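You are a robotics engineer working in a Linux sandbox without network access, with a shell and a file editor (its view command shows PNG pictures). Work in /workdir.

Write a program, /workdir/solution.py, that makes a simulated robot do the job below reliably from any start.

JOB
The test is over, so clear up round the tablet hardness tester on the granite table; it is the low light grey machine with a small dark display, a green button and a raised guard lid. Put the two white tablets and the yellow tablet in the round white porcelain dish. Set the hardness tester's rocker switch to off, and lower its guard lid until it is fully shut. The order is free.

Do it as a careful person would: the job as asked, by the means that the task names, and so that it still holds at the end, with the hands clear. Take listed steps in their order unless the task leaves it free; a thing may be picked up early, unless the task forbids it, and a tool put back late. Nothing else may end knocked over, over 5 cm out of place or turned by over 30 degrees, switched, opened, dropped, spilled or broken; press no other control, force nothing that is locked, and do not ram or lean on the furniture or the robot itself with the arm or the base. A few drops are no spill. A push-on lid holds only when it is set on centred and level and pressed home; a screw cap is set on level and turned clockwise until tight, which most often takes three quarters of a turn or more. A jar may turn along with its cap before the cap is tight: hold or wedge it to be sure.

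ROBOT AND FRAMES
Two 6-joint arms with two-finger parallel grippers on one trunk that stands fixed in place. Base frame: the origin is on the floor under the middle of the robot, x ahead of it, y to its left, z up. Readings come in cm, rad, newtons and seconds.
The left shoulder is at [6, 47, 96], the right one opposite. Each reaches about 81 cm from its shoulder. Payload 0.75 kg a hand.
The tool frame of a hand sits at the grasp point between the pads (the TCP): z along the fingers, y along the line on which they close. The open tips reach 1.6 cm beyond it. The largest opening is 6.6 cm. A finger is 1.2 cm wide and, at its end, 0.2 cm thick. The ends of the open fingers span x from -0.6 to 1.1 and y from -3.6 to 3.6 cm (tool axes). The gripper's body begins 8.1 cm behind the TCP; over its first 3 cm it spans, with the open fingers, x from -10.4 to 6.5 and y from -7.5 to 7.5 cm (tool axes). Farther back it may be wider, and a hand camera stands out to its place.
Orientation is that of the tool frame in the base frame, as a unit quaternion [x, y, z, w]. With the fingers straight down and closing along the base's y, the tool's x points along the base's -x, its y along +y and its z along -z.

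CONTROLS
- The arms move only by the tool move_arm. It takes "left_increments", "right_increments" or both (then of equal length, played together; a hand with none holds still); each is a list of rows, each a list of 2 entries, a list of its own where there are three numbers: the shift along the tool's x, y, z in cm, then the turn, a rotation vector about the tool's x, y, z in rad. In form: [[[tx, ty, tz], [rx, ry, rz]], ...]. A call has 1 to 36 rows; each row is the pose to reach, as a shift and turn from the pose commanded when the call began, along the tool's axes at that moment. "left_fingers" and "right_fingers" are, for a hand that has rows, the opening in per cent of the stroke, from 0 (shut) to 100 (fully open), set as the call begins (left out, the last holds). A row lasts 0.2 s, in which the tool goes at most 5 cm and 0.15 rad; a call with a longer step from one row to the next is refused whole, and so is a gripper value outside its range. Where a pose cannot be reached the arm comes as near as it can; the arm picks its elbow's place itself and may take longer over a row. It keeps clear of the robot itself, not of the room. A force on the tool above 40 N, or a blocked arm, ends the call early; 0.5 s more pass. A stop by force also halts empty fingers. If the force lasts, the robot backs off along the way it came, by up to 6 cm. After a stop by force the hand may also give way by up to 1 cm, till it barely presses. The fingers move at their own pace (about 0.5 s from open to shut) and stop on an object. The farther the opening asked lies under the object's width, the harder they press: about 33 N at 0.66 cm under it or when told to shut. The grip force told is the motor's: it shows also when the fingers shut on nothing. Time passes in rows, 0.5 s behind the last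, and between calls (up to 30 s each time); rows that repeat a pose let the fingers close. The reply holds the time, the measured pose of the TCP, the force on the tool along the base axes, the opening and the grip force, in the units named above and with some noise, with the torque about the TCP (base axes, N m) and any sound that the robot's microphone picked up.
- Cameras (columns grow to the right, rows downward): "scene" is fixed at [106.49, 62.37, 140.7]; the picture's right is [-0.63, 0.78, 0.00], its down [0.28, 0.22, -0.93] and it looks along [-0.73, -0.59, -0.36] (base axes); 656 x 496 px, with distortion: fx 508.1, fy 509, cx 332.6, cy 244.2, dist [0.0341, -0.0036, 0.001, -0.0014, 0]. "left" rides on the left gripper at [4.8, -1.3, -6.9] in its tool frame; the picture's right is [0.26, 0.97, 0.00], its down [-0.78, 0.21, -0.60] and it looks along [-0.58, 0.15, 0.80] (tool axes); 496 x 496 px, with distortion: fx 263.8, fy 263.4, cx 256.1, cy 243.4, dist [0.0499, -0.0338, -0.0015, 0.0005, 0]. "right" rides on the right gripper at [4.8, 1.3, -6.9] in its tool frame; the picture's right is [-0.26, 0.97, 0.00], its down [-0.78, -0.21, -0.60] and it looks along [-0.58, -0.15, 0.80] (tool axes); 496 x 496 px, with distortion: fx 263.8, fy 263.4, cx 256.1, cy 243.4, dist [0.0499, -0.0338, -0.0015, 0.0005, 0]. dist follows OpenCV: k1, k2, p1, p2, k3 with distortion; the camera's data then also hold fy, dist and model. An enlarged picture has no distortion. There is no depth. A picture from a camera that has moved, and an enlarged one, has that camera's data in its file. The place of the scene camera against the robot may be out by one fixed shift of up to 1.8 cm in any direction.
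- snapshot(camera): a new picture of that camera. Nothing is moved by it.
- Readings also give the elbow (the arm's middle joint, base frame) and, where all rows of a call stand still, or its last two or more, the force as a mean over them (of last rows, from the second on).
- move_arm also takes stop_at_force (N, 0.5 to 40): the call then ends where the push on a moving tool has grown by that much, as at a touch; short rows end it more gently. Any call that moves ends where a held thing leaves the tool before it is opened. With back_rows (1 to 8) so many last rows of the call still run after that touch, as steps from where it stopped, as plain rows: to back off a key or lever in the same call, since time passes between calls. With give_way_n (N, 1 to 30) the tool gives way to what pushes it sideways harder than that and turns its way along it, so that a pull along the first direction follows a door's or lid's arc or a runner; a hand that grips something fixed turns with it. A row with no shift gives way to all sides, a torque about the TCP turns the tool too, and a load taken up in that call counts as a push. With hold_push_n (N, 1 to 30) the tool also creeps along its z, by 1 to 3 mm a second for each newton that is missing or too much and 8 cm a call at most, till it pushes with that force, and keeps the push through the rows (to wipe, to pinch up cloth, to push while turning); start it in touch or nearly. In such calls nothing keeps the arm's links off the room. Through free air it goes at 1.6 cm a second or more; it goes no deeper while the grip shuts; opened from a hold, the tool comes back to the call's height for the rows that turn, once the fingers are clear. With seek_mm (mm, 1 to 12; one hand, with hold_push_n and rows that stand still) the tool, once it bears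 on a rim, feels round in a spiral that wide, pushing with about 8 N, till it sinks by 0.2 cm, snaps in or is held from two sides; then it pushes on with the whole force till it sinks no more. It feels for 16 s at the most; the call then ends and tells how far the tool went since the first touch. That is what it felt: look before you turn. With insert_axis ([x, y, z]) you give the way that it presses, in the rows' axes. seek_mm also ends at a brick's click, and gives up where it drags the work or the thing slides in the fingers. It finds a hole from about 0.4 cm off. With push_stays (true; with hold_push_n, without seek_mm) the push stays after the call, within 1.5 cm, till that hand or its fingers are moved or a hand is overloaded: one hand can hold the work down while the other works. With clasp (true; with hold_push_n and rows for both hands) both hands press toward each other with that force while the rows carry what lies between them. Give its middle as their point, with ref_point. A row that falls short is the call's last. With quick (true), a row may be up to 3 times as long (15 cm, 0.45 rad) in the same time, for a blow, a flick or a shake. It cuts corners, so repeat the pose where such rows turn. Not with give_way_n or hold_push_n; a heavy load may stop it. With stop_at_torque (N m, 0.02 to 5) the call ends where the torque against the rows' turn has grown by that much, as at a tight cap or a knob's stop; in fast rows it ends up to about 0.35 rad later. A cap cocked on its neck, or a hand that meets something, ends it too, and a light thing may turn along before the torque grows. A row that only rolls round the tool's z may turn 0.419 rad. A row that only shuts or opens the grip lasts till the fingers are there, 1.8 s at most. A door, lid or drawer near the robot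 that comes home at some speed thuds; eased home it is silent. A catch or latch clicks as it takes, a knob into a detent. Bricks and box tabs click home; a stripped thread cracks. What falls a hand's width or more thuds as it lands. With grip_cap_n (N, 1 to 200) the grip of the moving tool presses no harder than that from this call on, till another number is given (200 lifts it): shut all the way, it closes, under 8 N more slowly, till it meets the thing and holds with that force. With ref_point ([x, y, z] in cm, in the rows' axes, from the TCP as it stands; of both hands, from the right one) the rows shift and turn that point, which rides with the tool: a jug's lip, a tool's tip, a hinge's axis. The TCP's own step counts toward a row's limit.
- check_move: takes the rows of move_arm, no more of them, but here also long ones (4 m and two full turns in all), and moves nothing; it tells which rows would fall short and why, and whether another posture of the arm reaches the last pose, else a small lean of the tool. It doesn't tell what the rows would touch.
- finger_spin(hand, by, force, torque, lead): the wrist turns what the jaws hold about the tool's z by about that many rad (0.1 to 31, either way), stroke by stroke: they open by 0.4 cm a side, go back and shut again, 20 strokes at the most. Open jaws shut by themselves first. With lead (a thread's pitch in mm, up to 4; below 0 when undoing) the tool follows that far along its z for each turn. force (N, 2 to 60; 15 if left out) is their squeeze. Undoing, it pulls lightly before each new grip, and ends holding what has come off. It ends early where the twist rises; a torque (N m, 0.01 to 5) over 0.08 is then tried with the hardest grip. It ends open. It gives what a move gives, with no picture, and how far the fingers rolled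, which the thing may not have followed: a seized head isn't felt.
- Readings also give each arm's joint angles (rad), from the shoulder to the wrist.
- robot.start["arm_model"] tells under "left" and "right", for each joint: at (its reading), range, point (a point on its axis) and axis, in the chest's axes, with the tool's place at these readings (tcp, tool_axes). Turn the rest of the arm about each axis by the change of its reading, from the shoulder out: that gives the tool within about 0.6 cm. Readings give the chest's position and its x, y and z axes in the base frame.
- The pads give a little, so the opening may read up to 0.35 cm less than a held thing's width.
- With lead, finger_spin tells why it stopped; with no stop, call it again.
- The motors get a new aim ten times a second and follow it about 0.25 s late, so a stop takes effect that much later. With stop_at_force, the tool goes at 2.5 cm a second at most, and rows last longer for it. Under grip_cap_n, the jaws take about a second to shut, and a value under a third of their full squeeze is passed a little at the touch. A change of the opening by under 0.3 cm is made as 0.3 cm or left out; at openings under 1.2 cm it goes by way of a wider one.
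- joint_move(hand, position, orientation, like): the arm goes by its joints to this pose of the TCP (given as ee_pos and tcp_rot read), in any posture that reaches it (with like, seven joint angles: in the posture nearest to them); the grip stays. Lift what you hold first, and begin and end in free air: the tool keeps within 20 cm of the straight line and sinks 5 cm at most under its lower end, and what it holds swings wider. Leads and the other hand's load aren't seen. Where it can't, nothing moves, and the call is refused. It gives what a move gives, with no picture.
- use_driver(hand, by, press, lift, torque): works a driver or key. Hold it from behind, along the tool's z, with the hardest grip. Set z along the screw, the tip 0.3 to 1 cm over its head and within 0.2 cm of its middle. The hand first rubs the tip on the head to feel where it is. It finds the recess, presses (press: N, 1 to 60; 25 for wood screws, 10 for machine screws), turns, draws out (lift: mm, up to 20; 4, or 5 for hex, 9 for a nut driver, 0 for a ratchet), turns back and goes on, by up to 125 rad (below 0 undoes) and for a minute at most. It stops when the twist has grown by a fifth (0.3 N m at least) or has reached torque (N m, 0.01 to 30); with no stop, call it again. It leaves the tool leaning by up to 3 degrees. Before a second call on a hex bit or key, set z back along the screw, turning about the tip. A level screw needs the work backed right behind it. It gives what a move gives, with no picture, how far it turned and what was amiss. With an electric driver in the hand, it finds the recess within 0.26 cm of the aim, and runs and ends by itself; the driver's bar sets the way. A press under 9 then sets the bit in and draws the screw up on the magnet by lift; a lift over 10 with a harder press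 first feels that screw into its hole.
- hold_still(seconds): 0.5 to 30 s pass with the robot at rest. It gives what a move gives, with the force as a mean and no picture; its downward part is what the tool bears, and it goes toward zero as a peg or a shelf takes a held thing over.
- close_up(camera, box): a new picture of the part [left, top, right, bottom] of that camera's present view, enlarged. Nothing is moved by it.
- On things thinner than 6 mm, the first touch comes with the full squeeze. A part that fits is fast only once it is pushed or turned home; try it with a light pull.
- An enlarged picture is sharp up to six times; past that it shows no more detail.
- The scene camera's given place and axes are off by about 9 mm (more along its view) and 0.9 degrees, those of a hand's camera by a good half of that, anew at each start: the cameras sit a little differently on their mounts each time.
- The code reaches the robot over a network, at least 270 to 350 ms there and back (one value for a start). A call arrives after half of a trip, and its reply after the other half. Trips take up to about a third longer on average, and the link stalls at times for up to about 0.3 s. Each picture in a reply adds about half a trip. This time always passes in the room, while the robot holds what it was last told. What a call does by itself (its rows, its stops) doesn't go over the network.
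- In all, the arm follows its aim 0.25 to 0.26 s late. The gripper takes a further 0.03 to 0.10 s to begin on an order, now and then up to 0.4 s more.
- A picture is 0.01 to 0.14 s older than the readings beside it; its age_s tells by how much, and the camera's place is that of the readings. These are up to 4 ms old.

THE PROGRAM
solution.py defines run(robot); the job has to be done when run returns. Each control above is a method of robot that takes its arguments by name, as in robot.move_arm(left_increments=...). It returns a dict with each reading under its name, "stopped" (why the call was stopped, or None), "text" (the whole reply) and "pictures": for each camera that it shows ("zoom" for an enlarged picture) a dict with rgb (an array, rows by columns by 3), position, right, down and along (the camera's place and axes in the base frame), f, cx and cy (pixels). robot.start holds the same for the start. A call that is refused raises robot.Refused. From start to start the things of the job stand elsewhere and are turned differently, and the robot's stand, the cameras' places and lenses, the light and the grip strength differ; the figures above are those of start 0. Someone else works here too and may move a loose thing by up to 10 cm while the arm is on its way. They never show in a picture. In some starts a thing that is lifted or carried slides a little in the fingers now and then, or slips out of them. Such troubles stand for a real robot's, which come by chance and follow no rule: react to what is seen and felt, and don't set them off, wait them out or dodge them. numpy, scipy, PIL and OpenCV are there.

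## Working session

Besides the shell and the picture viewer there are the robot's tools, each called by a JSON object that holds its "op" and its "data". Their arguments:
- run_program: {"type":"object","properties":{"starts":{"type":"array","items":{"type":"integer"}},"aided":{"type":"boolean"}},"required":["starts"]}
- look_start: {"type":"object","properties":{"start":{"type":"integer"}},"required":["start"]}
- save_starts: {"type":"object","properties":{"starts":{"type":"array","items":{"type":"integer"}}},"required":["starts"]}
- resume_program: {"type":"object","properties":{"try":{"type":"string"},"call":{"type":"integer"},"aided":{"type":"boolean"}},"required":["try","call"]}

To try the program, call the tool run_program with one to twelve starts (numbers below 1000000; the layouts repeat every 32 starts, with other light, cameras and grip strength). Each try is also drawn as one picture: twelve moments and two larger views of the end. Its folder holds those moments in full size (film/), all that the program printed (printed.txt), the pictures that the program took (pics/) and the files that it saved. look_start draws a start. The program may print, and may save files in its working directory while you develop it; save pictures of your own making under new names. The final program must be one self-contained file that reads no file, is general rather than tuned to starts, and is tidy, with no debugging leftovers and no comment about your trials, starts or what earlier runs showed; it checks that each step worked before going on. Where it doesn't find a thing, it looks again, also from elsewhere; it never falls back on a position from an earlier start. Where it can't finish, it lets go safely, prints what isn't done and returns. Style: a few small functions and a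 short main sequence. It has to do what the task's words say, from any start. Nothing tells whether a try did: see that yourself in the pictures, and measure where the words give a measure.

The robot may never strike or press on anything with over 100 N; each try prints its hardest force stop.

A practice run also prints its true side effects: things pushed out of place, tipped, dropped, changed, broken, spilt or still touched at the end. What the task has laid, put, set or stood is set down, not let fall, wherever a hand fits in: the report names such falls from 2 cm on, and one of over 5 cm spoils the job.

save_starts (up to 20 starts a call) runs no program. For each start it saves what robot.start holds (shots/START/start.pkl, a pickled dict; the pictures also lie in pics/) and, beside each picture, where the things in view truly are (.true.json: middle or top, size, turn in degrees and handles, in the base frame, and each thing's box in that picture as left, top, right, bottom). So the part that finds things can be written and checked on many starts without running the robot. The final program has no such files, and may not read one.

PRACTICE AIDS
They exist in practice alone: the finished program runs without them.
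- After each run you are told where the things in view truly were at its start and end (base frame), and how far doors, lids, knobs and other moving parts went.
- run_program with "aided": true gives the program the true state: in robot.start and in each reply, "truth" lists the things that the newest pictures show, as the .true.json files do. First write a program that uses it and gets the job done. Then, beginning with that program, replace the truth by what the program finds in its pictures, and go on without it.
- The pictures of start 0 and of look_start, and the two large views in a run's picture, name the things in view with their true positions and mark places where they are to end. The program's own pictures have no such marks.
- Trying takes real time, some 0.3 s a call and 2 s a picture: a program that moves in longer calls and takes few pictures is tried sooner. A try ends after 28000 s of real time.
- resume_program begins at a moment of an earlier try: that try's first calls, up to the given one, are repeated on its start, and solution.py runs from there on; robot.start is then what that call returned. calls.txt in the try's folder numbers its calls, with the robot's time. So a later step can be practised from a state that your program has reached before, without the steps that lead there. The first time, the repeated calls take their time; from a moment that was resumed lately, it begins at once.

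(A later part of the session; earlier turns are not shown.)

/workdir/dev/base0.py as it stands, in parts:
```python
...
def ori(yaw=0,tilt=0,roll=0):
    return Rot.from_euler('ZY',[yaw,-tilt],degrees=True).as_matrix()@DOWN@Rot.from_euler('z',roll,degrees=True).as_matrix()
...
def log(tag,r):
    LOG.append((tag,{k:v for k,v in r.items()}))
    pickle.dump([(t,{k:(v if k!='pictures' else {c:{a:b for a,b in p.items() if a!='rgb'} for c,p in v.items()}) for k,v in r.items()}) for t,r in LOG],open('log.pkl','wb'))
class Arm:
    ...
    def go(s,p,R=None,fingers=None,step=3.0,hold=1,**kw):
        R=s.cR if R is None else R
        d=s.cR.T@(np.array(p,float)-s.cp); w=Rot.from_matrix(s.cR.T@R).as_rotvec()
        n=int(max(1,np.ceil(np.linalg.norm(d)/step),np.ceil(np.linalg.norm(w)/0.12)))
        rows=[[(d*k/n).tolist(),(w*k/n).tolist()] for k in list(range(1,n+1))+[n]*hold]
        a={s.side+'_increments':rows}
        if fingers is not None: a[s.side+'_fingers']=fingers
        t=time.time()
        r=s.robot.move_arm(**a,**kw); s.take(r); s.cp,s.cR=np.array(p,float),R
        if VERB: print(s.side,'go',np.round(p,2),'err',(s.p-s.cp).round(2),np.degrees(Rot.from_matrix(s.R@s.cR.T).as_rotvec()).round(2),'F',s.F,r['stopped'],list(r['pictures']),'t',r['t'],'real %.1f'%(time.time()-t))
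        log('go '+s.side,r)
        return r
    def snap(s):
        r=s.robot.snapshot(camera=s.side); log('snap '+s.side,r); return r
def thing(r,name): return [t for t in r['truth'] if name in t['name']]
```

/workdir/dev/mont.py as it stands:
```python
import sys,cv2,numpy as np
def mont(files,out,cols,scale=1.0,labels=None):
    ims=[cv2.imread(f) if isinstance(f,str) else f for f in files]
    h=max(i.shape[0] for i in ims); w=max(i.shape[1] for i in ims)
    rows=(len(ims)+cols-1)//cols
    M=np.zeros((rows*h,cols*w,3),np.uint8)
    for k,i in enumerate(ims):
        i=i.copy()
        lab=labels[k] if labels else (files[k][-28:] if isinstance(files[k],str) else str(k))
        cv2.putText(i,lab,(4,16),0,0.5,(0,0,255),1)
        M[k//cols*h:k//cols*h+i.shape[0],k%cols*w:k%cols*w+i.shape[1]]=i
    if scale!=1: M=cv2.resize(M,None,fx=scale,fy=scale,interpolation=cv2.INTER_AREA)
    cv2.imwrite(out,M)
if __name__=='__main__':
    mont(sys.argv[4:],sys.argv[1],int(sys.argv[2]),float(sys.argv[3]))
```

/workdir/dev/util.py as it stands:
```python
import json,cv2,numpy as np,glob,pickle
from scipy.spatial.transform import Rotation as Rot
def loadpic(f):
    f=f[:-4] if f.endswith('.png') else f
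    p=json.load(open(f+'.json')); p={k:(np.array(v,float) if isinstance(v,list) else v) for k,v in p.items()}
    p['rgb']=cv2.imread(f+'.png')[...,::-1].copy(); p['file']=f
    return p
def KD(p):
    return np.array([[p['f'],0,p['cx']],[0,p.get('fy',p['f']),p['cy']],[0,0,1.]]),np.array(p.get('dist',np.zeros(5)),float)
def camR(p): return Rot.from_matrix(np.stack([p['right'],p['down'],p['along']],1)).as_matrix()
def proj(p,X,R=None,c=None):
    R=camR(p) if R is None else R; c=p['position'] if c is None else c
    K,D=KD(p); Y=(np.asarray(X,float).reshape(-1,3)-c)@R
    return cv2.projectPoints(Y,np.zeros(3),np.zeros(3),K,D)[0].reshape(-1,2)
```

View /workdir/dev/m0.png

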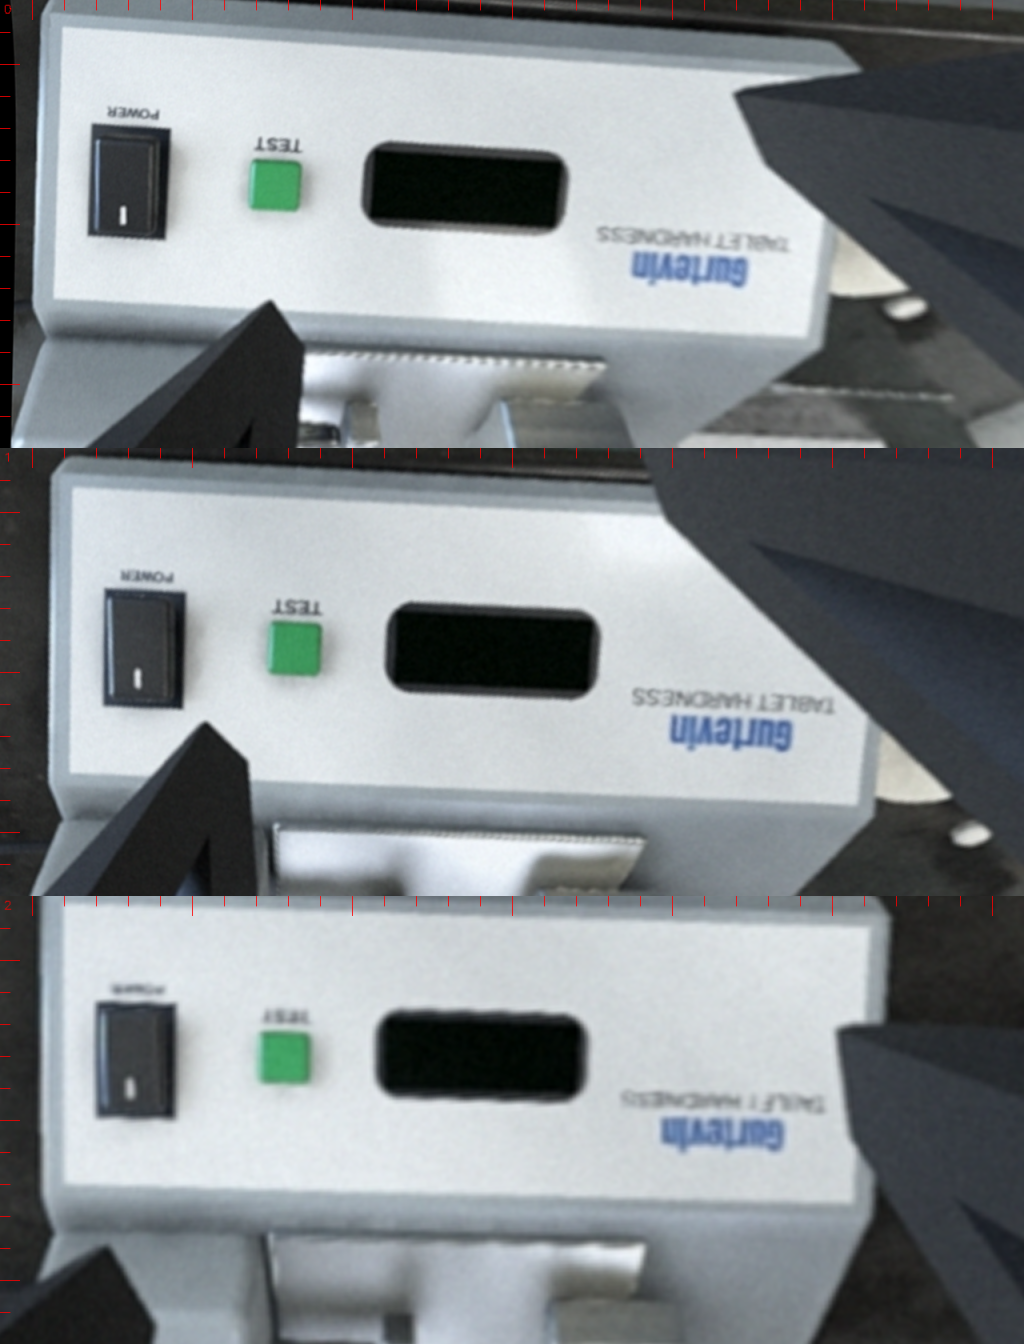

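```bash
cd /workdir/dev && cat > t2.py <<'E'
from util import *
from mont import mont
from scipy.ndimage import map_coordinates, gaussian_filter
from scipy.optimize import least_squares
a=np.arctan2(6,7); U=np.array([0,1.,0]); V=np.array([np.cos(a),0,np.sin(a)]); N=np.array([-np.sin(a),0,np.cos(a)])
def rect(u0,u1,v0,v1,h,pol,n,inset):
    c=np.array([[u0,v0],[u1,v0],[u1,v1],[u0,v1]]); P=[];Q=[]
    for i in range(4):
        A,B=c[i],c[(i+1)%4]; L=np.linalg.norm(B-A); d=(B-A)/L; nn=np.array([d[1],-d[0]])*pol
        for t in np.linspace(inset,L-inset,n[i%2]):
            P.append([*(A+t*d),h]); Q.append([*nn,0])
    return np.array(P),np.array(Q)
m0=np.array([-12.3,12.3,-4.3,4.3, -2.7,3.8,-1.4,1.4,0.1, -11.2,-8.8,-1.4,2.1,0.15, -6.3,-4.7,-0.6,1.0,0.3])
def model(m):
    parts=[rect(*m[0:4],0,-1,(30,12),0.3),rect(*m[4:9],1,(12,5),0.8),rect(*m[9:14],1,(6,8),0.3),rect(*m[14:19],1,(3,3),0.4)]
    B=np.stack([U,V,N]); return np.vstack([p[0] for p in parts])@B,np.vstack([p[1] for p in parts])@B
def pose(p,x):
    R=Rot.from_rotvec(x[:3]).as_matrix()@camR(p); return R,p['position']+x[3:]
def match(p,X,Q,x,w):
    R,c=pose(p,x); uv=proj(p,X,R,c); T=np.cross(Q,N); t=proj(p,X+0.05*T,R,c)-uv; n=np.stack([t[:,1],-t[:,0]],1); n/=np.linalg.norm(n,axis=1)[:,None]
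    n*=np.sign(((proj(p,X+0.05*Q,R,c)-uv)*n).sum(1))[:,None]
    s=np.arange(-w,w+.01,0.25); pts=uv[:,None]+s[None,:,None]*n[:,None]
    g=p['g']; pr=map_coordinates(g,[pts[...,1],pts[...,0]],order=3,mode='nearest',prefilter=False); gr=np.gradient(pr,axis=1)*4
    gr[pr<0]=0
    k=gr.argmax(1); i=np.arange(len(k)); ok=(gr[i,k]>4)&(k>0)&(k<len(s)-1)
    hi=map_coordinates(g,[(pts[i,k]+2.5*n)[:,1],(pts[i,k]+2.5*n)[:,0]],order=1,mode='nearest'); ok&=hi>120
    k=np.clip(k,1,len(s)-2); d=s[k]+0.25*0.5*(gr[i,k-1]-gr[i,k+1])/(gr[i,k-1]-2*gr[i,k]+gr[i,k+1]-1e-9)
    return uv+d[:,None]*n,n,ok
def init(p,O):
    im=p['rgb'].astype(float); gm=(im[...,1]-np.maximum(im[...,0],im[...,2])>35).astype(np.uint8)
    n,lab,st,ce=cv2.connectedComponentsWithStats(gm); B=O+[-0.15,-5.5,0.3]; e=proj(p,B)[0]
    k=1+np.argmin(np.linalg.norm(ce[1:]-e,axis=1)+1000*(st[1:,4]<30))
    r=least_squares(lambda w:np.r_[proj(p,B,*pose(p,np.r_[w,0,0,0]))[0]-ce[k],w*1],np.zeros(3)); return np.r_[r.x,0,0,0]
pics=[]
for run,O in [('005_start3',[47.55,-5,92.55]),('005_start12',[52.55,-10,92.55])]:
    O=np.array(O); log=[r for t,r in pickle.load(open(f'../runs/{run}/log.pkl','rb'))]
    tags=[t for t,r in pickle.load(open(f'../runs/{run}/log.pkl','rb'))]
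    reads=[log[i-1] for i,t in enumerate(tags) if t=='snap right'][1:]
    for f,rd in list(zip(sorted(glob.glob(f'../runs/{run}/pics/*_right.png'))[2:],reads))[:-1]:
        p=loadpic(f); p['g']=gaussian_filter(p['rgb'].astype(float).mean(2),0.7); p['O']=O; p['x']=init(p,O); p['rd']=rd; pics.append(p)
m=m0.copy()
def res(p,m,x):
    X,Q=model(m); return (((proj(p,X+p['O'],*pose(p,x))-p['m'][0])*p['m'][1]).sum(1))*p['m'][2]
for w in [10,7,5,3]:
    for p in pics:
        X,Q=model(m); p['m']=match(p,X+p['O'],Q,p['x'],w)
        p['x']=least_squares(lambda x:np.r_[res(p,m,x),x[:3]*5,x[3:]*.5],p['x'],loss='cauchy',f_scale=w/5).x
for w in [3,2]:
    X,Q=model(m)
    for p in pics: p['m']=match(p,X+p['O'],Q,p['x'],w)
    def f(z):
        m=z[:19]; return np.concatenate([res(p,m,z[19+6*i:25+6*i]) for i,p in enumerate(pics)]+[100*np.array([m[0]+m[1],m[2]+m[3],(m[9]+m[10])/2+10]),(m-m0)*.5])
    z=least_squares(f,np.concatenate([m]+[p['x'] for p in pics]),loss='cauchy',f_scale=0.3,max_nfev=25).x; m=z[:19]
    for i,p in enumerate(pics): p['x']=z[19+6*i:25+6*i]
    print(m.round(2))
for p in pics:
    r=res(p,m,p['x'])[p['m'][2]]; R,c=pose(p,p['x']); E=Rot.from_rotvec(p['x'][:3]); rd=p['rd']
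    tcp=np.array(rd['right_ee_pos']); Rt=Rot.from_quat(rd['right_tcp_rot'])
    d=c+E.apply(tcp-p['position'])-tcp
    print(p['file'][-16:],len(r),'%.2f'%np.median(abs(r)),'rot',np.degrees(p['x'][:3]).round(1),'tool',Rt.inv().apply(np.degrees(p['x'][:3])).round(1),'dTCP',d.round(2),'tool',Rt.inv().apply(d).round(2),np.round(rd['right_joint angles'],1)[[0,1,3,4,5,6]])
E
time python3 t2.py
```

```text
[-12.36  12.36  -4.28   4.27  -2.8    3.78  -1.39   1.36   0.   -11.37
  -8.91  -1.37   2.18  -0.    -6.31  -4.75  -0.61   1.01   0.12]
[-1.218e+01  1.218e+01 -4.210e+00  4.210e+00 -2.760e+00  3.720e+00
 -1.360e+00  1.340e+00  0.000e+00 -1.121e+01 -8.790e+00 -1.350e+00
  2.140e+00 -1.000e-02 -6.210e+00 -4.680e+00 -6.000e-01  1.000e+00
  1.300e-01]
3/pics/003_right 104 0.12 rot [-1.5 -5.5  0.8] tool [ 3.3 -4.7 -0.8] dTCP [-0.01  1.58 -0.96] tool [-0.53  1.5   0.95] [ 0.8  0.   1.1 -0.   2.   0.5]
3/pics/006_right 115 0.07 rot [-0.3 -4.8  2.3] tool [ 1.2 -4.7 -2.3] dTCP [ 0.2  1.1 -0.7] tool [-0.38  1.05  0.69] [ 0.9  0.6  0.7 -0.   1.8  0.7]
3/pics/008_right 110 0.10 rot [ 0.  -4.6  4.5] tool [-0.3 -4.7 -4.4] dTCP [ 0.27  1.43 -0.15] tool [-0.47  1.36  0.22] [ 1.   0.4  1.4 -0.2  1.3  0.9]
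3/pics/010_right 138 0.06 rot [-0.8 -4.7  2.5] tool [ 3.3 -3.4 -2.5] dTCP [ 0.13  1.15 -0.66] tool [-0.77  0.88  0.64] [ 0.8  0.6  0.7 -0.   1.8  0.2]
3/pics/013_right 149 0.06 rot [-0.9 -4.9  3.9] tool [ 1.8 -3.5 -5. ] dTCP [0.13 1.56 0.09] tool [-0.97  1.2   0.29] [ 0.9  0.3  1.4 -0.1  1.1  0.3]
3/pics/015_right 121 0.07 rot [-0.1 -4.5  2.5] tool [ 0.5 -4.5 -2.4] dTCP [ 0.32  1.03 -0.64] tool [-0.41  1.    0.63] [ 0.9  0.6  0.7 -0.   1.8  0.8]
3/pics/017_right 134 0.08 rot [-0.4 -4.5  3.7] tool [-0.2 -4.6 -3.5] dTCP [ 0.47  1.15 -0.28] tool [-0.43  1.16  0.31] [ 0.9  0.4  1.1 -0.1  1.5  0.9]
3/pics/020_right 153 0.07 rot [-0.  -4.5  1.8] tool [ 1.2 -4.3 -2. ] dTCP [ 0.31  1.17 -0.33] tool [-0.62  1.    0.43] [ 1.   0.5  0.6 -0.1  1.9  0.6]
2/pics/003_right 107 0.27 rot [ 10.9 -12.7  10. ] tool [ -5.9 -15.7  -9.8] dTCP [ -1.23  -5.06 -10.04] tool [ 2.89 -4.26 10.07] [ 0.8  0.   1.1 -0.   2.   0.5]
2/pics/006_right 124 0.10 rot [ 3.7  2.3 -1.6] tool [-4.   1.6  1.6] dTCP [ 0.05  0.68 -0.02] tool [-0.18  0.66  0.02] [ 0.8  0.6  0.7 -0.   1.8  0.6]
2/pics/008_right 131 0.11 rot [ 3.6  2.8 -3.1] tool [-3.2  2.2  3.9] dTCP [ 0.04  0.65 -0.05] tool [-0.14  0.63  0.07] [ 0.9  0.3  1.4 -0.2  1.2  0.8]
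2/pics/010_right 122 0.07 rot [ 3.6  1.8 -1.8] tool [-4.  -0.6  1.8] dTCP [-0.32  0.74  0.01] tool [-0.16  0.8  -0.02] [ 0.7  0.7  0.7 -0.   1.8  0.1]
2/pics/013_right 140 0.11 rot [ 4.1  2.4 -3. ] tool [-3.2 -0.4  4.6] dTCP [-0.13  0.67  0.29] tool [-0.37  0.63 -0.16] [ 0.7  0.3  1.4 -0.1  1.1  0.1]
2/pics/015_right 125 0.08 rot [ 3.6  2.3 -1.7] tool [-3.7  2.1  1.7] dTCP [ 0.14  0.68 -0.02] tool [-0.2   0.67  0.01] [ 0.8  0.6  0.7 -0.   1.8  0.7]
2/pics/018_right 123 0.06 rot [ 3.8  2.3 -2.5] tool [-3.4  2.4  3. ] dTCP [ 0.16  0.71 -0.09] tool [-0.15  0.72  0.09] [ 0.8  0.4  1.1 -0.1  1.5  0.8]
2/pics/020_right 143 0.11 rot [ 3.9  1.2 -0.6] tool [-3.9 -0.1  1.3] dTCP [-0.53  0.54 -0.23] tool [0.35 0.69 0.17] [ 0.8  0.5  0.7 -0.1  1.8  0.4]
real	1m9.168s
user	1m10.416s
sys	0m0.230s
```

```bash
cd /workdir/dev && cat >> t2.py <<'E'
pickle.dump([dict(file=p['file'],pose=pose(p,p['x']),read=(camR(p),p['position']),rd=p['rd']) for p in pics],open('poses.pkl','wb'))
E
python3 t2.py >/dev/null; cat > t3.py <<'E'
from util import *
from scipy.optimize import least_squares
np.set_printoptions(suppress=True,precision=2,linewidth=150)
P=pickle.load(open('poses.pkl','rb')); J=[0,1,3,4,5,6]
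def chain(am,q,chest):
    R=np.eye(3); t=np.array(chest,float); ax=[];pt=[]
    for j in J:
        a=np.array(am['axis'][j]); a/=np.linalg.norm(a); o=np.array(am['point'][j]); ax.append(R@a); pt.append(R@o+t)
        r=Rot.from_rotvec(a*(q[j]-am['at'][j])).as_matrix(); t=t+R@(o-r@o); R=R@r
    return R@np.array(am['tool_axes']).T,R@np.array(am['tcp'])+t,np.array(ax),np.array(pt)
for s,sub in [(3,P[:8]),(12,P[9:])]:
    st=pickle.load(open(f'../shots/{s}/start.pkl','rb')); am=st['arm_model']['right']
    for p in sub:
        rd=p['rd']; q=np.array(rd['right_joint angles']); R,t,ax,pt=chain(am,q,[0,0,96]); Rt=Rot.from_quat(rd['right_tcp_rot']).as_matrix()
        p.update(q=q,R=R,t=t,ax=ax,pt=pt)
        print('fk err',t-rd['right_ee_pos'],np.degrees(Rot.from_matrix(R@Rt.T).as_rotvec()),'cam in tool',Rt.T@(p['read'][1]-rd['right_ee_pos']),(Rt.T@p['read'][0])[:,2])
    def f(z):
        out=[]
        for p in sub:
            q=p['q'].copy(); q[J]+=np.radians(z[:6]); R,t,_,_=chain(am,q,[0,0,96]); D=R@p['R'].T
            c=t+D@(p['read'][1]-p['t'])+R@z[6:9]+z[12:15]; Rc=D@p['read'][0]@Rot.from_rotvec(np.radians(z[9:12])).as_matrix()
            Rt,ct=p['pose']; pan=np.array([47.5 if s==3 else 52.5,-7 if s==3 else -12,92.5]); 
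            out.append(np.r_[(Rc@Rt.T@(pan-ct)+c-pan)/0.1,np.degrees(Rot.from_matrix(Rc@Rt.T).as_rotvec())/0.2])
        return np.array(out)
    z=least_squares(lambda z:np.r_[f(z).ravel(),z[:6]/3,z[6:9]/.4,z[9:12]/.5,z[12:]/.3],np.zeros(15)).x
    print(s,z); print(f(z)*[.1,.1,.1,.2,.2,.2])
E
python3 t3.py
```

```text
fk err [-0.01 -0.01 -0.02] [-0.03 -0.03 -0.02] cam in tool [ 4.87  1.38 -6.92] [-0.58 -0.15  0.8 ]
fk err [ 0.   -0.01  0.  ] [-0.    0.04  0.04] cam in tool [ 4.83  1.35 -6.91] [-0.58 -0.15  0.8 ]
fk err [ 0.01 -0.02  0.01] [-0.09 -0.08 -0.04] cam in tool [ 4.88  1.33 -6.9 ] [-0.58 -0.15  0.8 ]
fk err [-0.02 -0.    0.03] [ 0.07  0.04 -0.03] cam in tool [ 4.82  1.36 -6.9 ] [-0.58 -0.15  0.8 ]
fk err [ 0.04 -0.03 -0.  ] [ 0.01 -0.   -0.12] cam in tool [ 4.81  1.38 -6.91] [-0.58 -0.16  0.8 ]
fk err [-0.03  0.02 -0.01] [-0.01  0.11  0.13] cam in tool [ 4.84  1.34 -6.93] [-0.58 -0.15  0.8 ]
fk err [ 0.03 -0.02 -0.  ] [-0.03 -0.03 -0.03] cam in tool [ 4.89  1.33 -6.91] [-0.58 -0.15  0.8 ]
fk err [-0.02  0.05  0.03] [ 0.04 -0.02  0.04] cam in tool [ 4.83  1.36 -6.93] [-0.58 -0.15  0.8 ]
3 [ 1.95 -0.19  0.31 -4.14 -3.05 -1.11 -0.31  0.24  0.65  0.24 -0.13 -0.2  -0.36 -0.07 -0.11]
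[[ 0.02 -0.2   0.11  0.71  0.98  0.8 ]
 [ 0.02  0.07  0.02 -0.05  0.12 -0.12]
 [-0.04  0.   -0.06  0.01  0.03 -0.04]
 [ 0.07  0.06 -0.   -0.11 -0.15 -0.14]
 [-0.04  0.   -0.08  0.01 -0.19  0.05]
 [-0.    0.06  0.03 -0.22 -0.24 -0.24]
 [-0.01  0.03 -0.04 -0.06 -0.24 -0.07]
 [ 0.   -0.    0.03 -0.14 -0.18 -0.17]]
fk err [-0.    0.   -0.02] [-0.01 -0.09 -0.03] cam in tool [ 4.81  1.38 -6.93] [-0.58 -0.15  0.8 ]
fk err [ 0.    0.03 -0.02] [-0.   -0.08 -0.13] cam in tool [ 4.94  1.4  -6.9 ] [-0.58 -0.16  0.8 ]
fk err [-0.02 -0.    0.03] [-0.01  0.05 -0.07] cam in tool [ 4.77  1.38 -6.92] [-0.58 -0.15  0.8 ]
fk err [ 0.01 -0.03 -0.02] [0.06 0.04 0.08] cam in tool [ 4.83  1.35 -6.89] [-0.58 -0.15  0.8 ]
fk err [-0.02 -0.03  0.03] [ 0.05 -0.06  0.01] cam in tool [ 4.87  1.39 -6.91] [-0.58 -0.15  0.8 ]
fk err [-0.01  0.01  0.07] [ 0.1  -0.02  0.11] cam in tool [ 4.88  1.34 -6.93] [-0.58 -0.15  0.8 ]
fk err [-0.06  0.04 -0.01] [-0.07 -0.    0.06] cam in tool [ 4.78  1.41 -6.88] [-0.58 -0.15  0.8 ]
12 [-1.35 -0.16 -0.22  4.11 -0.63  1.31 -0.32  0.62  0.22  0.06  0.06 -0.03 -0.26 -0.28 -0.1 ]
[[-0.02  0.01  0.05 -0.06 -0.19 -0.01]
 [-0.04  0.   -0.04  0.04 -0.2  -0.13]
 [ 0.08  0.01  0.01  0.13 -0.04  0.16]
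 [ 0.05 -0.01 -0.06  0.01 -0.13  0.08]
 [-0.02  0.03  0.05  0.07 -0.29  0.07]
 [-0.05 -0.02 -0.    0.09 -0.1  -0.01]
 [ 0.03  0.01  0.   -0.37  0.97 -0.18]]
```

```bash
cd /workdir && sed -i "s/        log('go '+s.side,r)/        r['cmd']=(s.cp.copy(),s.cR.copy()); log('go '+s.side,r)/" dev/base0.py && cat > dev/e3.py <<'E'
def run(robot):
    L,Rr=Arm(robot,'left'),Arm(robot,'right')
    sw=np.array(thing(robot.start,'switch')[0]['centre'])
    # right hand looks at the left gripper
    L.go([32,8,116],ori(0,0))
    Rr.go([33,-16,113],ori(82,54)); Rr.snap()
    robot.close_up(camera='right',box=[190,190,310,310])
    L.go([32,8,116],ori(-90,0),fingers=30); Rr.snap()
    robot.close_up(camera='right',box=[190,190,310,310])
    L.go([32,40,116],ori(0,0),fingers=100)
    Rr.go(sw+[-12,8,15],ori(10,0))
    Rr.go(sw+[-4,8,5],ori(10,0)); Rr.snap()
    robot.close_up(camera='right',box=[100,170,200,270])
    robot.close_up(camera='right',box=[310,140,410,240])
    Rr.go(Rr.cp,fingers=25,hold=3); Rr.snap()
    robot.close_up(camera='right',box=[200,150,320,270])
    Rr.go(sw+[-12,8,15],ori(10,0))
    Rr.go([30,-40,116],ori(0,0))
    rng=np.random.default_rng(0)
    for c,o in [([50,38,100],(-10,15)),([64,30,100],(-20,30))]:
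        L.go(c,ori(*o))
        for k in range(8):
            d=rng.normal(size=3); d*=2.5/np.linalg.norm(d); L.go(c+d,hold=k%2*3); L.go(L.cp,hold=1)
        for d in [[0,0,-.2]]*6+[[0,0,.2]]*9+[[.2,0,0]]*6+[[-.2,0,0]]*6: L.go(L.cp+d,hold=0)
E
cat dev/base0.py dev/e3.py > solution.py; python3 -m py_compile solution.py
```

```text
(no output)
```

{"op": "run_program", "data": {"starts": [4], "aided": true}}

```text
start 4: the program ran to its end; ended at 132 s after 106 calls; force stops 0; side effects: none; picture: runs/006_start4/film.png
truly, at the start (base frame, cm): tablet middle [47.4, 32.9, 87.3], turned -108.0 degrees; evaporating dish middle [48.1, 24.6, 88.6], turned -48.0 degrees; tablet middle [55.9, 45.2, 87.3], turned 34.0 degrees; tablet middle [52.1, 33.8, 87.3], turned 144.0 degrees; hardness tester power switch middle [47.6, -15.0, 93.0], turned to 7.0 degrees (shut -7.0, open 7.0); hardness tester guard lid middle [59.4, -3.9, 107.1], turned to 59.7 degrees (shut 0.0, open 100.0)
truly, at the end (base frame, cm): tablet middle [47.4, 32.9, 87.3], turned -108.0 degrees; evaporating dish middle [48.1, 24.6, 88.6], turned -48.0 degrees; tablet middle [55.9, 45.2, 87.3], turned 34.0 degrees; tablet middle [52.1, 33.8, 87.3], turned 144.0 degrees; hardness tester power switch middle [47.6, -15.0, 93.0], turned to 7.0 degrees (shut -7.0, open 7.0); hardness tester guard lid middle [59.5, -3.9, 107.1], turned to 60.3 degrees (shut 0.0, open 100.0); lab spoon middle [72.0, 29.5, 87.2], turned -92.0 degrees; centrifuge tube middle [74.5, 44.7, 93.4], turned -87.0 degrees; centrifuge tube middle [74.5, 48.9, 93.4], turned -92.0 degrees; tube rack middle [74.5, 51.0, 90.0], turned -90.0 degrees; centrifuge tube middle [74.5, 53.1, 93.4], turned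 -98.0 degrees; tent sign middle [83.4, 28.5, 89.6], turned -90.0 degrees; screw cap middle [73.8, 13.0, 96.5], turned -97.0 degrees; sample jar middle [73.8, 13.0, 92.0], turned -97.0 degrees; sieve shaker timer knob middle [88.9, 27.5, 97.0], turned to 0.0 degrees (shut 0.0, open 240.0); sieve shaker power switch middle [89.6, 37.8, 97.2], turned to -7.0 degrees (shut -7.0, open 7.0)
truly, parts that move: hardness tester power switch turns from -7 (shut) to 7 (open) degrees: 7 at the start, 7 to 7 on the way, 7 at the end; hardness tester guard lid turns from 0 (shut) to 100 (open) degrees: 59.7 at the start, 59.7 to 60.4 on the way, 60.3 at the end; hardness tester test button slides from 0 (shut) to 2 (open) mm: -0 at the start, -0 to -0 on the way, -0 at the end; hardness tester jaw slides from 0 (shut) to 40 (open) mm: 0 at the start, 0 to 0 on the way, 0 at the end; sieve shaker power switch turns from -7 (shut) to 7 (open) degrees: -7 at the start, -7 to -7 on the way, -7 at the end; blue pedestal top drawer slides from 0 (shut) to 400 (open) mm: 0 at the start, 0 to 0 on the way, 0 at the end; sieve shaker timer knob turns from 0 (shut) to 240 (open) degrees: 0 at the start, 0 to 0 on the way, 0 at the end
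```

```bash
cd /workdir && python3 dev/mont.py dev/m0.png 5 0.8 $(ls runs/006_start4/pics/*.png | grep -v '/000_'); cd dev; cat > t4.py <<'E'
from util import *
from scipy.optimize import least_squares
np.set_printoptions(suppress=True,precision=2,linewidth=170)
J=[0,1,3,4,5,6]
def chain(am,q):
    R=np.eye(3); t=np.array([0,0,96.])
    for j,v in zip(J,q):
        a=np.array(am['axis'][j]); a/=np.linalg.norm(a); o=np.array(am['point'][j])
        r=Rot.from_rotvec(a*(v-am['at'][j])).as_matrix(); t=t+R@(o-r@o); R=R@r
    return R@np.array(am['tool_axes']).T,R@np.array(am['tcp'])+t
am=pickle.load(open('../shots/4/start.pkl','rb'))['arm_model']['left']
def ik(R,p,q0):
    def f(q):
        a,b=chain(am,q); return np.r_[b-p,20*Rot.from_matrix(a@R.T).as_rotvec()]
    return least_squares(f,q0).x
last=None
for t,r in pickle.load(open('../runs/006_start4/log.pkl','rb')):
    if t!='go left': continue
    q=np.array(r['left_joint angles'])[J]; q=ik(Rot.from_quat(r['left_tcp_rot']).as_matrix(),r['left_ee_pos'],q); qc=ik(r['cmd'][1],r['cmd'][0],q)
    if last is not None: print('dcmd',np.round(1000*(qc-last[1])).astype(int),'dq',np.round(1000*(q-last[0])).astype(int),'err',np.round(1000*(q-qc)).astype(int),np.array(r['left_ee_pos'])-r['cmd'][0],r['left_force'])
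    last=q,qc
E
python3 t4.py | awk 'NR<=47 || (NR>=48 && NR%4==0)' | tr -s ' '
```

```text
dcmd [ 0 0 0 -1 0 -1572] dq [ 2 -4 51 -3 -25 -1568] err [ -17 -114 242 -14 -89 -22] [ 0.06 1.7 -1. ] [-2.3, 4.6, -7.2]
dcmd [-720 -910 1301 1 -366 851] dq [-770 -803 1083 12 -288 803] err [-67 -7 24 -3 -11 -70] [ 0.24 1.85 -0.51] [13.7, -2.4, 9.7]
dcmd [ -58 393 112 -9 -766 -230] dq [ -39 375 124 10 -760 -212] err [-48 -25 37 16 -4 -53] [-0.59 2.01 -0.14] [-11.9, 1.3, -1.9]
dcmd [ 10 7 -91 -2 84 9] dq [ 7 12 -92 0 76 7] err [-51 -20 35 18 -12 -55] [-0.31 2.08 -0.27] [-16.4, 4.5, -6.6]
dcmd [0 0 0 0 0 0] dq [ 1 2 -6 0 6 1] err [-51 -18 30 18 -6 -54] [-0.29 2.05 -0.18] [-15.9, 3.4, -6.2]
dcmd [ 38 14 16 -11 -29 41] dq [ 39 8 9 -12 -27 41] err [-50 -24 23 17 -4 -53] [-0.15 2.04 0.31] [2.7, 1.0, 7.1]
dcmd [0 0 0 0 0 0] dq [ 0 3 3 0 -7 0] err [-50 -22 26 16 -12 -53] [-0.06 2.03 0.13] [4.5, -0.3, 7.2]
dcmd [-88 37 29 25 -67 -95] dq [-82 35 28 22 -66 -88] err [-43 -24 25 13 -10 -47] [-0.23 1.8 0.31] [2.8, 0.0, 7.0]
dcmd [0 0 0 0 0 0] dq [-2 2 -1 1 0 -2] err [-45 -22 24 14 -10 -49] [-0.2 1.87 0.22] [1.5, -1.0, 7.0]
dcmd [ 82 -121 126 -24 -5 89] dq [ 68 -89 126 -17 -8 74] err [-59 11 24 21 -13 -64] [ 0.13 2.16 -1.21] [18.2, -2.2, 1.9]
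dcmd [0 0 0 0 0 0] dq [ 0 -1 1 0 0 0] err [-59 10 25 21 -14 -64] [ 0.11 2.16 -1.21] [16.8, -2.2, 2.0]
dcmd [-23 4 38 6 -42 -25] dq [-20 -2 34 1 -36 -20] err [-55 5 21 15 -8 -60] [-0. 2.14 -0.88] [16.0, -3.4, 3.5]
dcmd [0 0 0 0 0 0] dq [ 0 0 2 0 -2 0] err [-55 4 23 15 -10 -60] [-0.02 2.15 -0.93] [15.2, -3.9, 2.6]
dcmd [ 29 16 -32 -8 17 32] dq [ 24 1 -15 -2 14 25] err [-60 -10 40 21 -13 -66] [-0.35 2.35 -0.88] [-7.8, 3.0, -7.5]
dcmd [0 0 0 0 0 0] dq [ 0 -1 0 0 -1 0] err [-60 -11 40 21 -14 -66] [-0.33 2.34 -0.83] [-5.9, 2.4, -6.7]
dcmd [-107 62 -101 31 38 -118] dq [-102 49 -101 25 37 -110] err [-55 -24 40 15 -15 -59] [-0.52 2.27 -0.23] [-16.6, 1.4, -6.5]
dcmd [0 0 0 0 0 0] dq [-1 3 -5 0 2 -1] err [-55 -21 35 15 -13 -60] [-0.42 2.29 -0.21] [-16.7, 0.6, -5.5]
dcmd [ 75 57 -108 -21 51 81] dq [ 80 51 -102 -19 48 87] err [-50 -27 42 17 -17 -54] [-0.38 2.14 -0.09] [-17.4, 3.2, -6.8]
dcmd [0 0 0 0 0 0] dq [ 0 1 -2 0 1 0] err [-50 -26 39 17 -16 -54] [-0.35 2.13 -0.06] [-15.1, 3.9, -6.0]
dcmd [ 0 1 5 0 -6 0] dq [ 0 1 -1 0 0 0] err [-50 -26 33 17 -9 -53] [-0.32 2.12 0.14] [-6.4, 0.9, 2.1]
dcmd [ 0 1 5 0 -6 0] dq [ 0 3 1 0 -8 0] err [-50 -25 28 17 -10 -54] [-0.18 2.11 0.22] [-2.6, 0.6, 3.8]
dcmd [ 0 1 5 0 -6 0] dq [ 0 0 4 0 -6 0] err [-50 -26 27 17 -10 -54] [-0.16 2.1 0.31] [2.4, 0.0, 5.8]
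dcmd [ 0 1 5 0 -6 0] dq [-1 2 4 2 -8 -2] err [-51 -25 26 19 -11 -56] [-0.1 2.1 0.34] [2.3, 0.1, 8.1]
dcmd [ 0 1 5 0 -6 0] dq [ 0 2 6 0 -9 0] err [-51 -24 27 19 -14 -56] [-0.08 2.09 0.26] [3.3, 0.3, 7.0]
dcmd [ 0 1 5 0 -6 0] dq [ 0 2 2 0 -4 0] err [-50 -23 23 19 -11 -56] [-0.04 2.08 0.32] [2.1, -0.4, 7.2]
dcmd [ 0 -1 -5 0 6 0] dq [ 0 0 1 0 -1 0] err [-50 -22 29 19 -19 -56] [-0.04 2.08 0.09] [-1.8, 0.6, 2.4]
dcmd [ 0 -1 -5 0 6 0] dq [ 3 1 -1 -3 6 4] err [-47 -20 34 17 -19 -52] [-0.15 2. -0.16] [-4.9, 2.2, -1.0]
dcmd [ 0 -1 -5 0 6 0] dq [ 0 1 -2 1 6 0] err [-48 -17 38 17 -19 -52] [-0.23 2.01 -0.4 ] [-11.3, 2.4, -3.6]
dcmd [ 0 -1 -5 0 6 0] dq [-1 -1 2 1 4 -1] err [-48 -18 44 18 -21 -53] [-0.34 2.06 -0.61] [-13.8, 2.8, -6.5]
dcmd [ 0 -1 -5 0 6 0] dq [ 1 2 -5 -2 9 2] err [-47 -15 45 16 -18 -51] [-0.4 2.06 -0.77] [-13.6, 1.1, -6.5]
dcmd [ 0 -1 -5 0 6 0] dq [ 1 0 -6 0 4 0] err [-47 -14 45 15 -21 -50] [-0.34 2.03 -0.77] [-13.1, 1.8, -7.4]
dcmd [ 0 -1 -5 0 6 0] dq [-1 0 -7 2 5 -2] err [-48 -14 43 17 -22 -52] [-0.27 2.02 -0.75] [-13.6, 2.4, -7.3]
dcmd [ 0 -1 -5 0 6 0] dq [ 1 1 -7 -2 10 2] err [-47 -11 42 15 -18 -50] [-0.29 2.01 -0.81] [-13.5, 2.6, -7.3]
dcmd [ 0 -1 -6 0 6 0] dq [ 0 -1 -3 0 4 -2] err [-47 -12 44 16 -21 -52] [-0.3 2.02 -0.87] [-12.2, 2.0, -7.2]
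dcmd [-1 7 -9 0 3 -1] dq [ -1 0 -10 2 5 1] err [-47 -18 44 17 -18 -50] [-0.37 2.01 -0.58] [-14.9, 2.9, -5.8]
dcmd [-1 7 -9 0 3 -1] dq [ 1 0 -10 -1 2 1] err [-45 -25 43 16 -19 -48] [-0.38 1.96 -0.24] [-16.6, 3.4, -5.4]
dcmd [ -1 7 -10 0 3 -1] dq [ 0 6 -6 0 1 0] err [-44 -26 46 16 -21 -47] [-0.42 1.94 -0.29] [-18.0, 2.8, -6.3]
dcmd [ -1 7 -10 0 3 -1] dq [-1 5 -9 0 4 -1] err [-44 -28 47 16 -20 -47] [-0.47 1.95 -0.22] [-19.5, 3.1, -6.2]
dcmd [ -1 7 -10 0 3 -1] dq [ 0 8 -11 0 2 0] err [-43 -26 46 15 -20 -46] [-0.43 1.9 -0.26] [-18.4, 2.7, -6.8]
dcmd [ -1 7 -10 0 3 -1] dq [ -1 8 -13 0 4 -1] err [-43 -24 43 15 -19 -45] [-0.38 1.88 -0.24] [-18.9, 2.2, -6.4]
dcmd [ 1 -7 10 0 -3 1] dq [-1 1 -2 0 1 -1] err [-45 -17 32 16 -15 -48] [-0.14 1.93 -0.23] [-2.3, -0.1, 0.6]
dcmd [ 1 -7 10 0 -3 1] dq [ 0 0 4 0 -1 0] err [-46 -10 26 16 -13 -49] [-0.03 1.93 -0.39] [9.6, -1.9, 6.3]
dcmd [ 1 -7 10 0 -3 1] dq [ 1 -1 10 -2 -5 1] err [-46 -4 26 15 -15 -49] [ 0.04 1.95 -0.67] [12.3, -1.3, 5.7]
dcmd [ 1 -7 10 0 -3 1] dq [ 0 1 9 1 -2 0] err [-47 4 26 16 -14 -50] [ 0.06 1.97 -1.02] [15.0, -2.0, 4.7]
dcmd [ 1 -7 9 0 -3 1] dq [ 2 -1 12 0 -3 2] err [-46 9 28 16 -14 -49] [ 0.02 1.92 -1.36] [19.8, -1.9, 3.6]
dcmd [ 1 -7 9 0 -3 1] dq [ 0 -1 12 1 -5 0] err [-47 15 31 17 -16 -51] [ 0.03 1.95 -1.71] [22.0, -3.2, 3.6]
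dcmd [ 53 320 -392 58 -188 -139] dq [ 57 283 -375 67 -179 -136] err [-43 -22 48 26 -7 -48] [-0.27 2.31 -0.5 ] [-22.8, 6.1, -4.7]
dcmd [-14 82 -88 8 7 -16] dq [ -8 77 -74 6 -2 -15] err [-38 -27 62 24 -17 -47] [-0.42 2.12 -0.62] [-24.2, 5.5, -4.7]
dcmd [-10 -12 49 7 -37 -14] dq [ -7 -7 41 3 -33 -10] err [-40 21 35 27 -13 -51] [ 0.09 1.94 -2.45] [25.2, -6.6, 2.2]
dcmd [ 40 -142 219 -21 -79 41] dq [ 32 -86 178 -13 -61 30] err [-45 20 36 30 -13 -55] [ 0.24 2.16 -2.43] [27.1, -6.4, 5.4]
dcmd [-49 -5 46 29 -39 -58] dq [-44 0 19 23 -26 -52] err [-34 -29 44 20 -13 -40] [-0.2 1.84 0.18] [5.6, -1.1, 8.0]
dcmd [ 0 0 7 0 -7 0] dq [-1 -1 1 3 -2 -1] err [-40 8 46 25 -12 -48] [-0.11 2.01 -2.14] [12.8, -2.4, 0.7]
dcmd [ 0 0 6 0 -6 0] dq [ 0 -1 7 0 -5 -1] err [-40 5 42 25 -11 -49] [-0.08 2.02 -1.82] [22.8, -6.1, 3.8]
dcmd [ 0 0 -6 0 7 0] dq [ 0 -1 -4 2 5 -1] err [-41 4 55 26 -15 -51] [-0.25 2.12 -2.23] [-6.5, 1.2, -8.8]
dcmd [ 0 0 -7 0 7 0] dq [ 0 1 -11 0 10 1] err [-40 3 53 25 -15 -46] [-0.19 2.06 -2.12] [-7.9, 2.2, -8.8]
dcmd [ -1 9 -14 0 6 -1] dq [ 0 -2 -14 -1 5 1] err [-39 -16 57 26 -16 -47] [-0.3 1.99 -1.14] [-16.8, 4.1, -8.2]
dcmd [ -1 9 -16 0 6 -1] dq [ 0 3 -6 0 3 0] err [-37 -31 62 27 -18 -48] [-0.42 1.93 -0.37] [-26.5, 4.3, -8.6]
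dcmd [ 1 -9 15 0 -6 1] dq [ 0 -3 24 1 -13 -1] err [-42 3 36 27 -12 -50] [ 0.11 2.05 -1.46] [20.0, -4.1, 6.9]
```

View /workdir/dev/m0.png

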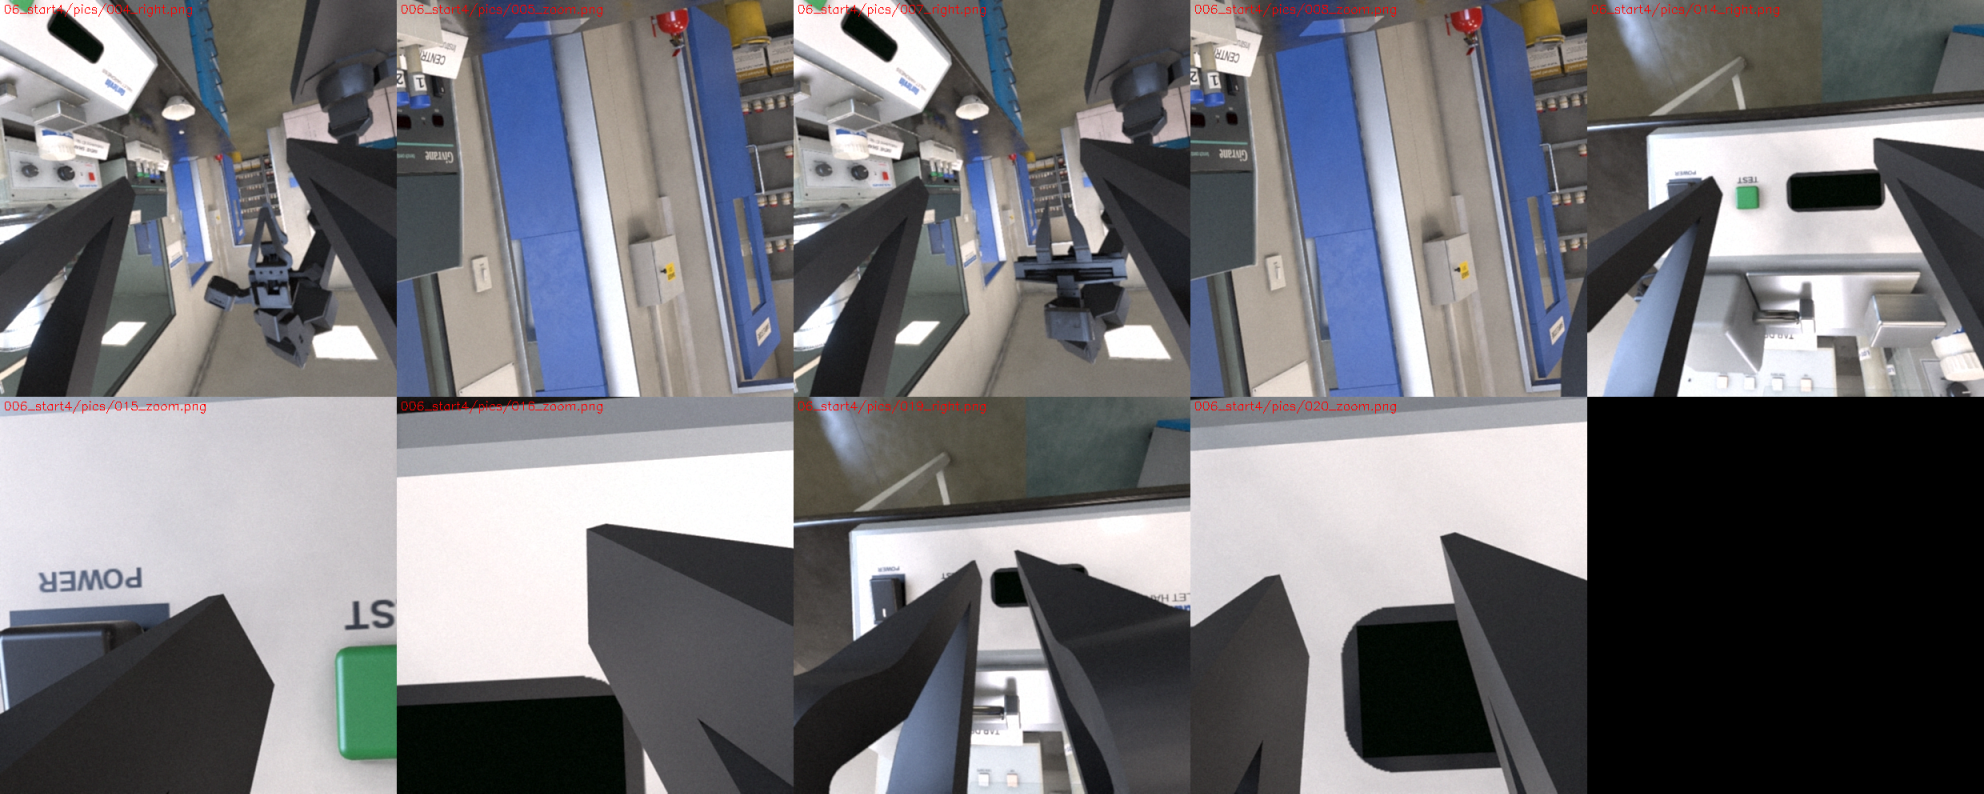

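```bash
cd /workdir/dev && cat > t5.py <<'E'
from util import *
from mont import mont
from scipy.optimize import least_squares
from scipy.ndimage import map_coordinates, gaussian_filter
np.set_printoptions(suppress=True,precision=3,linewidth=170)
def mount(side):
    s=1 if side=='right' else -1
    a=np.array([-4.85,-1.35*s,6.7]); a/=np.linalg.norm(a); r=np.array([-1.35*s,4.85,0]); r/=np.linalg.norm(r)
    return np.stack([r,np.cross(a,r),a],1),np.array([4.84,1.35*s,-6.91])
st=pickle.load(open('../shots/1/start.pkl','rb'))
for side in ['left','right']:
    A=[];C=[]
    for s in range(32):
        st=pickle.load(open(f'../shots/{s}/start.pkl','rb')); Rt=Rot.from_quat(st[side+'_tcp_rot']).as_matrix(); p=st['pictures'][side]
        A.append(Rt.T@camR(p)); C.append(Rt.T@(p['position']-st[side+'_ee_pos']))
    print(np.mean(A,0),np.std(A,0).max(),np.mean(C,0),np.std(C,0),mount(side)[0])
print([pickle.load(open(f'../shots/{s}/start.pkl','rb'))['pictures']['left']['f'] for s in range(10)])
ims=[]
for s in range(12):
  for side in ['left','right']:
    ims.append(loadpic(f'../shots/{s}/pics/000_{side}')['rgb'][130:300,100:400,::-1])
mont(ims,'m0.png',6,1)
print([ (t,r['right_width']) for t,r in pickle.load(open('../runs/006_start4/log.pkl','rb')) if t=='go right'])
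E
python3 t5.py
```

```text
[[ 0.256 -0.776 -0.577]
 [ 0.967  0.205  0.153]
 [-0.    -0.597  0.803]] 0.0010868084847137501 [ 4.742 -1.294 -6.946] [0.068 0.073 0.016] [[ 0.268 -0.77  -0.579]
 [ 0.963  0.214  0.161]
 [ 0.    -0.601  0.799]]
[[-0.256 -0.775 -0.577]
 [ 0.967 -0.206 -0.153]
 [-0.    -0.597  0.802]] 0.0011630759590217621 [ 4.83   1.285 -6.887] [0.077 0.074 0.024] [[-0.268 -0.77  -0.579]
 [ 0.963 -0.214 -0.161]
 [ 0.    -0.601  0.799]]
[263.8, 263.8, 263.8, 263.8, 263.8, 263.8, 263.8, 263.8, 263.8, 263.8]
[('go right', 6.61), ('go right', 6.61), ('go right', 6.61), ('go right', 1.63), ('go right', 1.63), ('go right', 1.63)]
```

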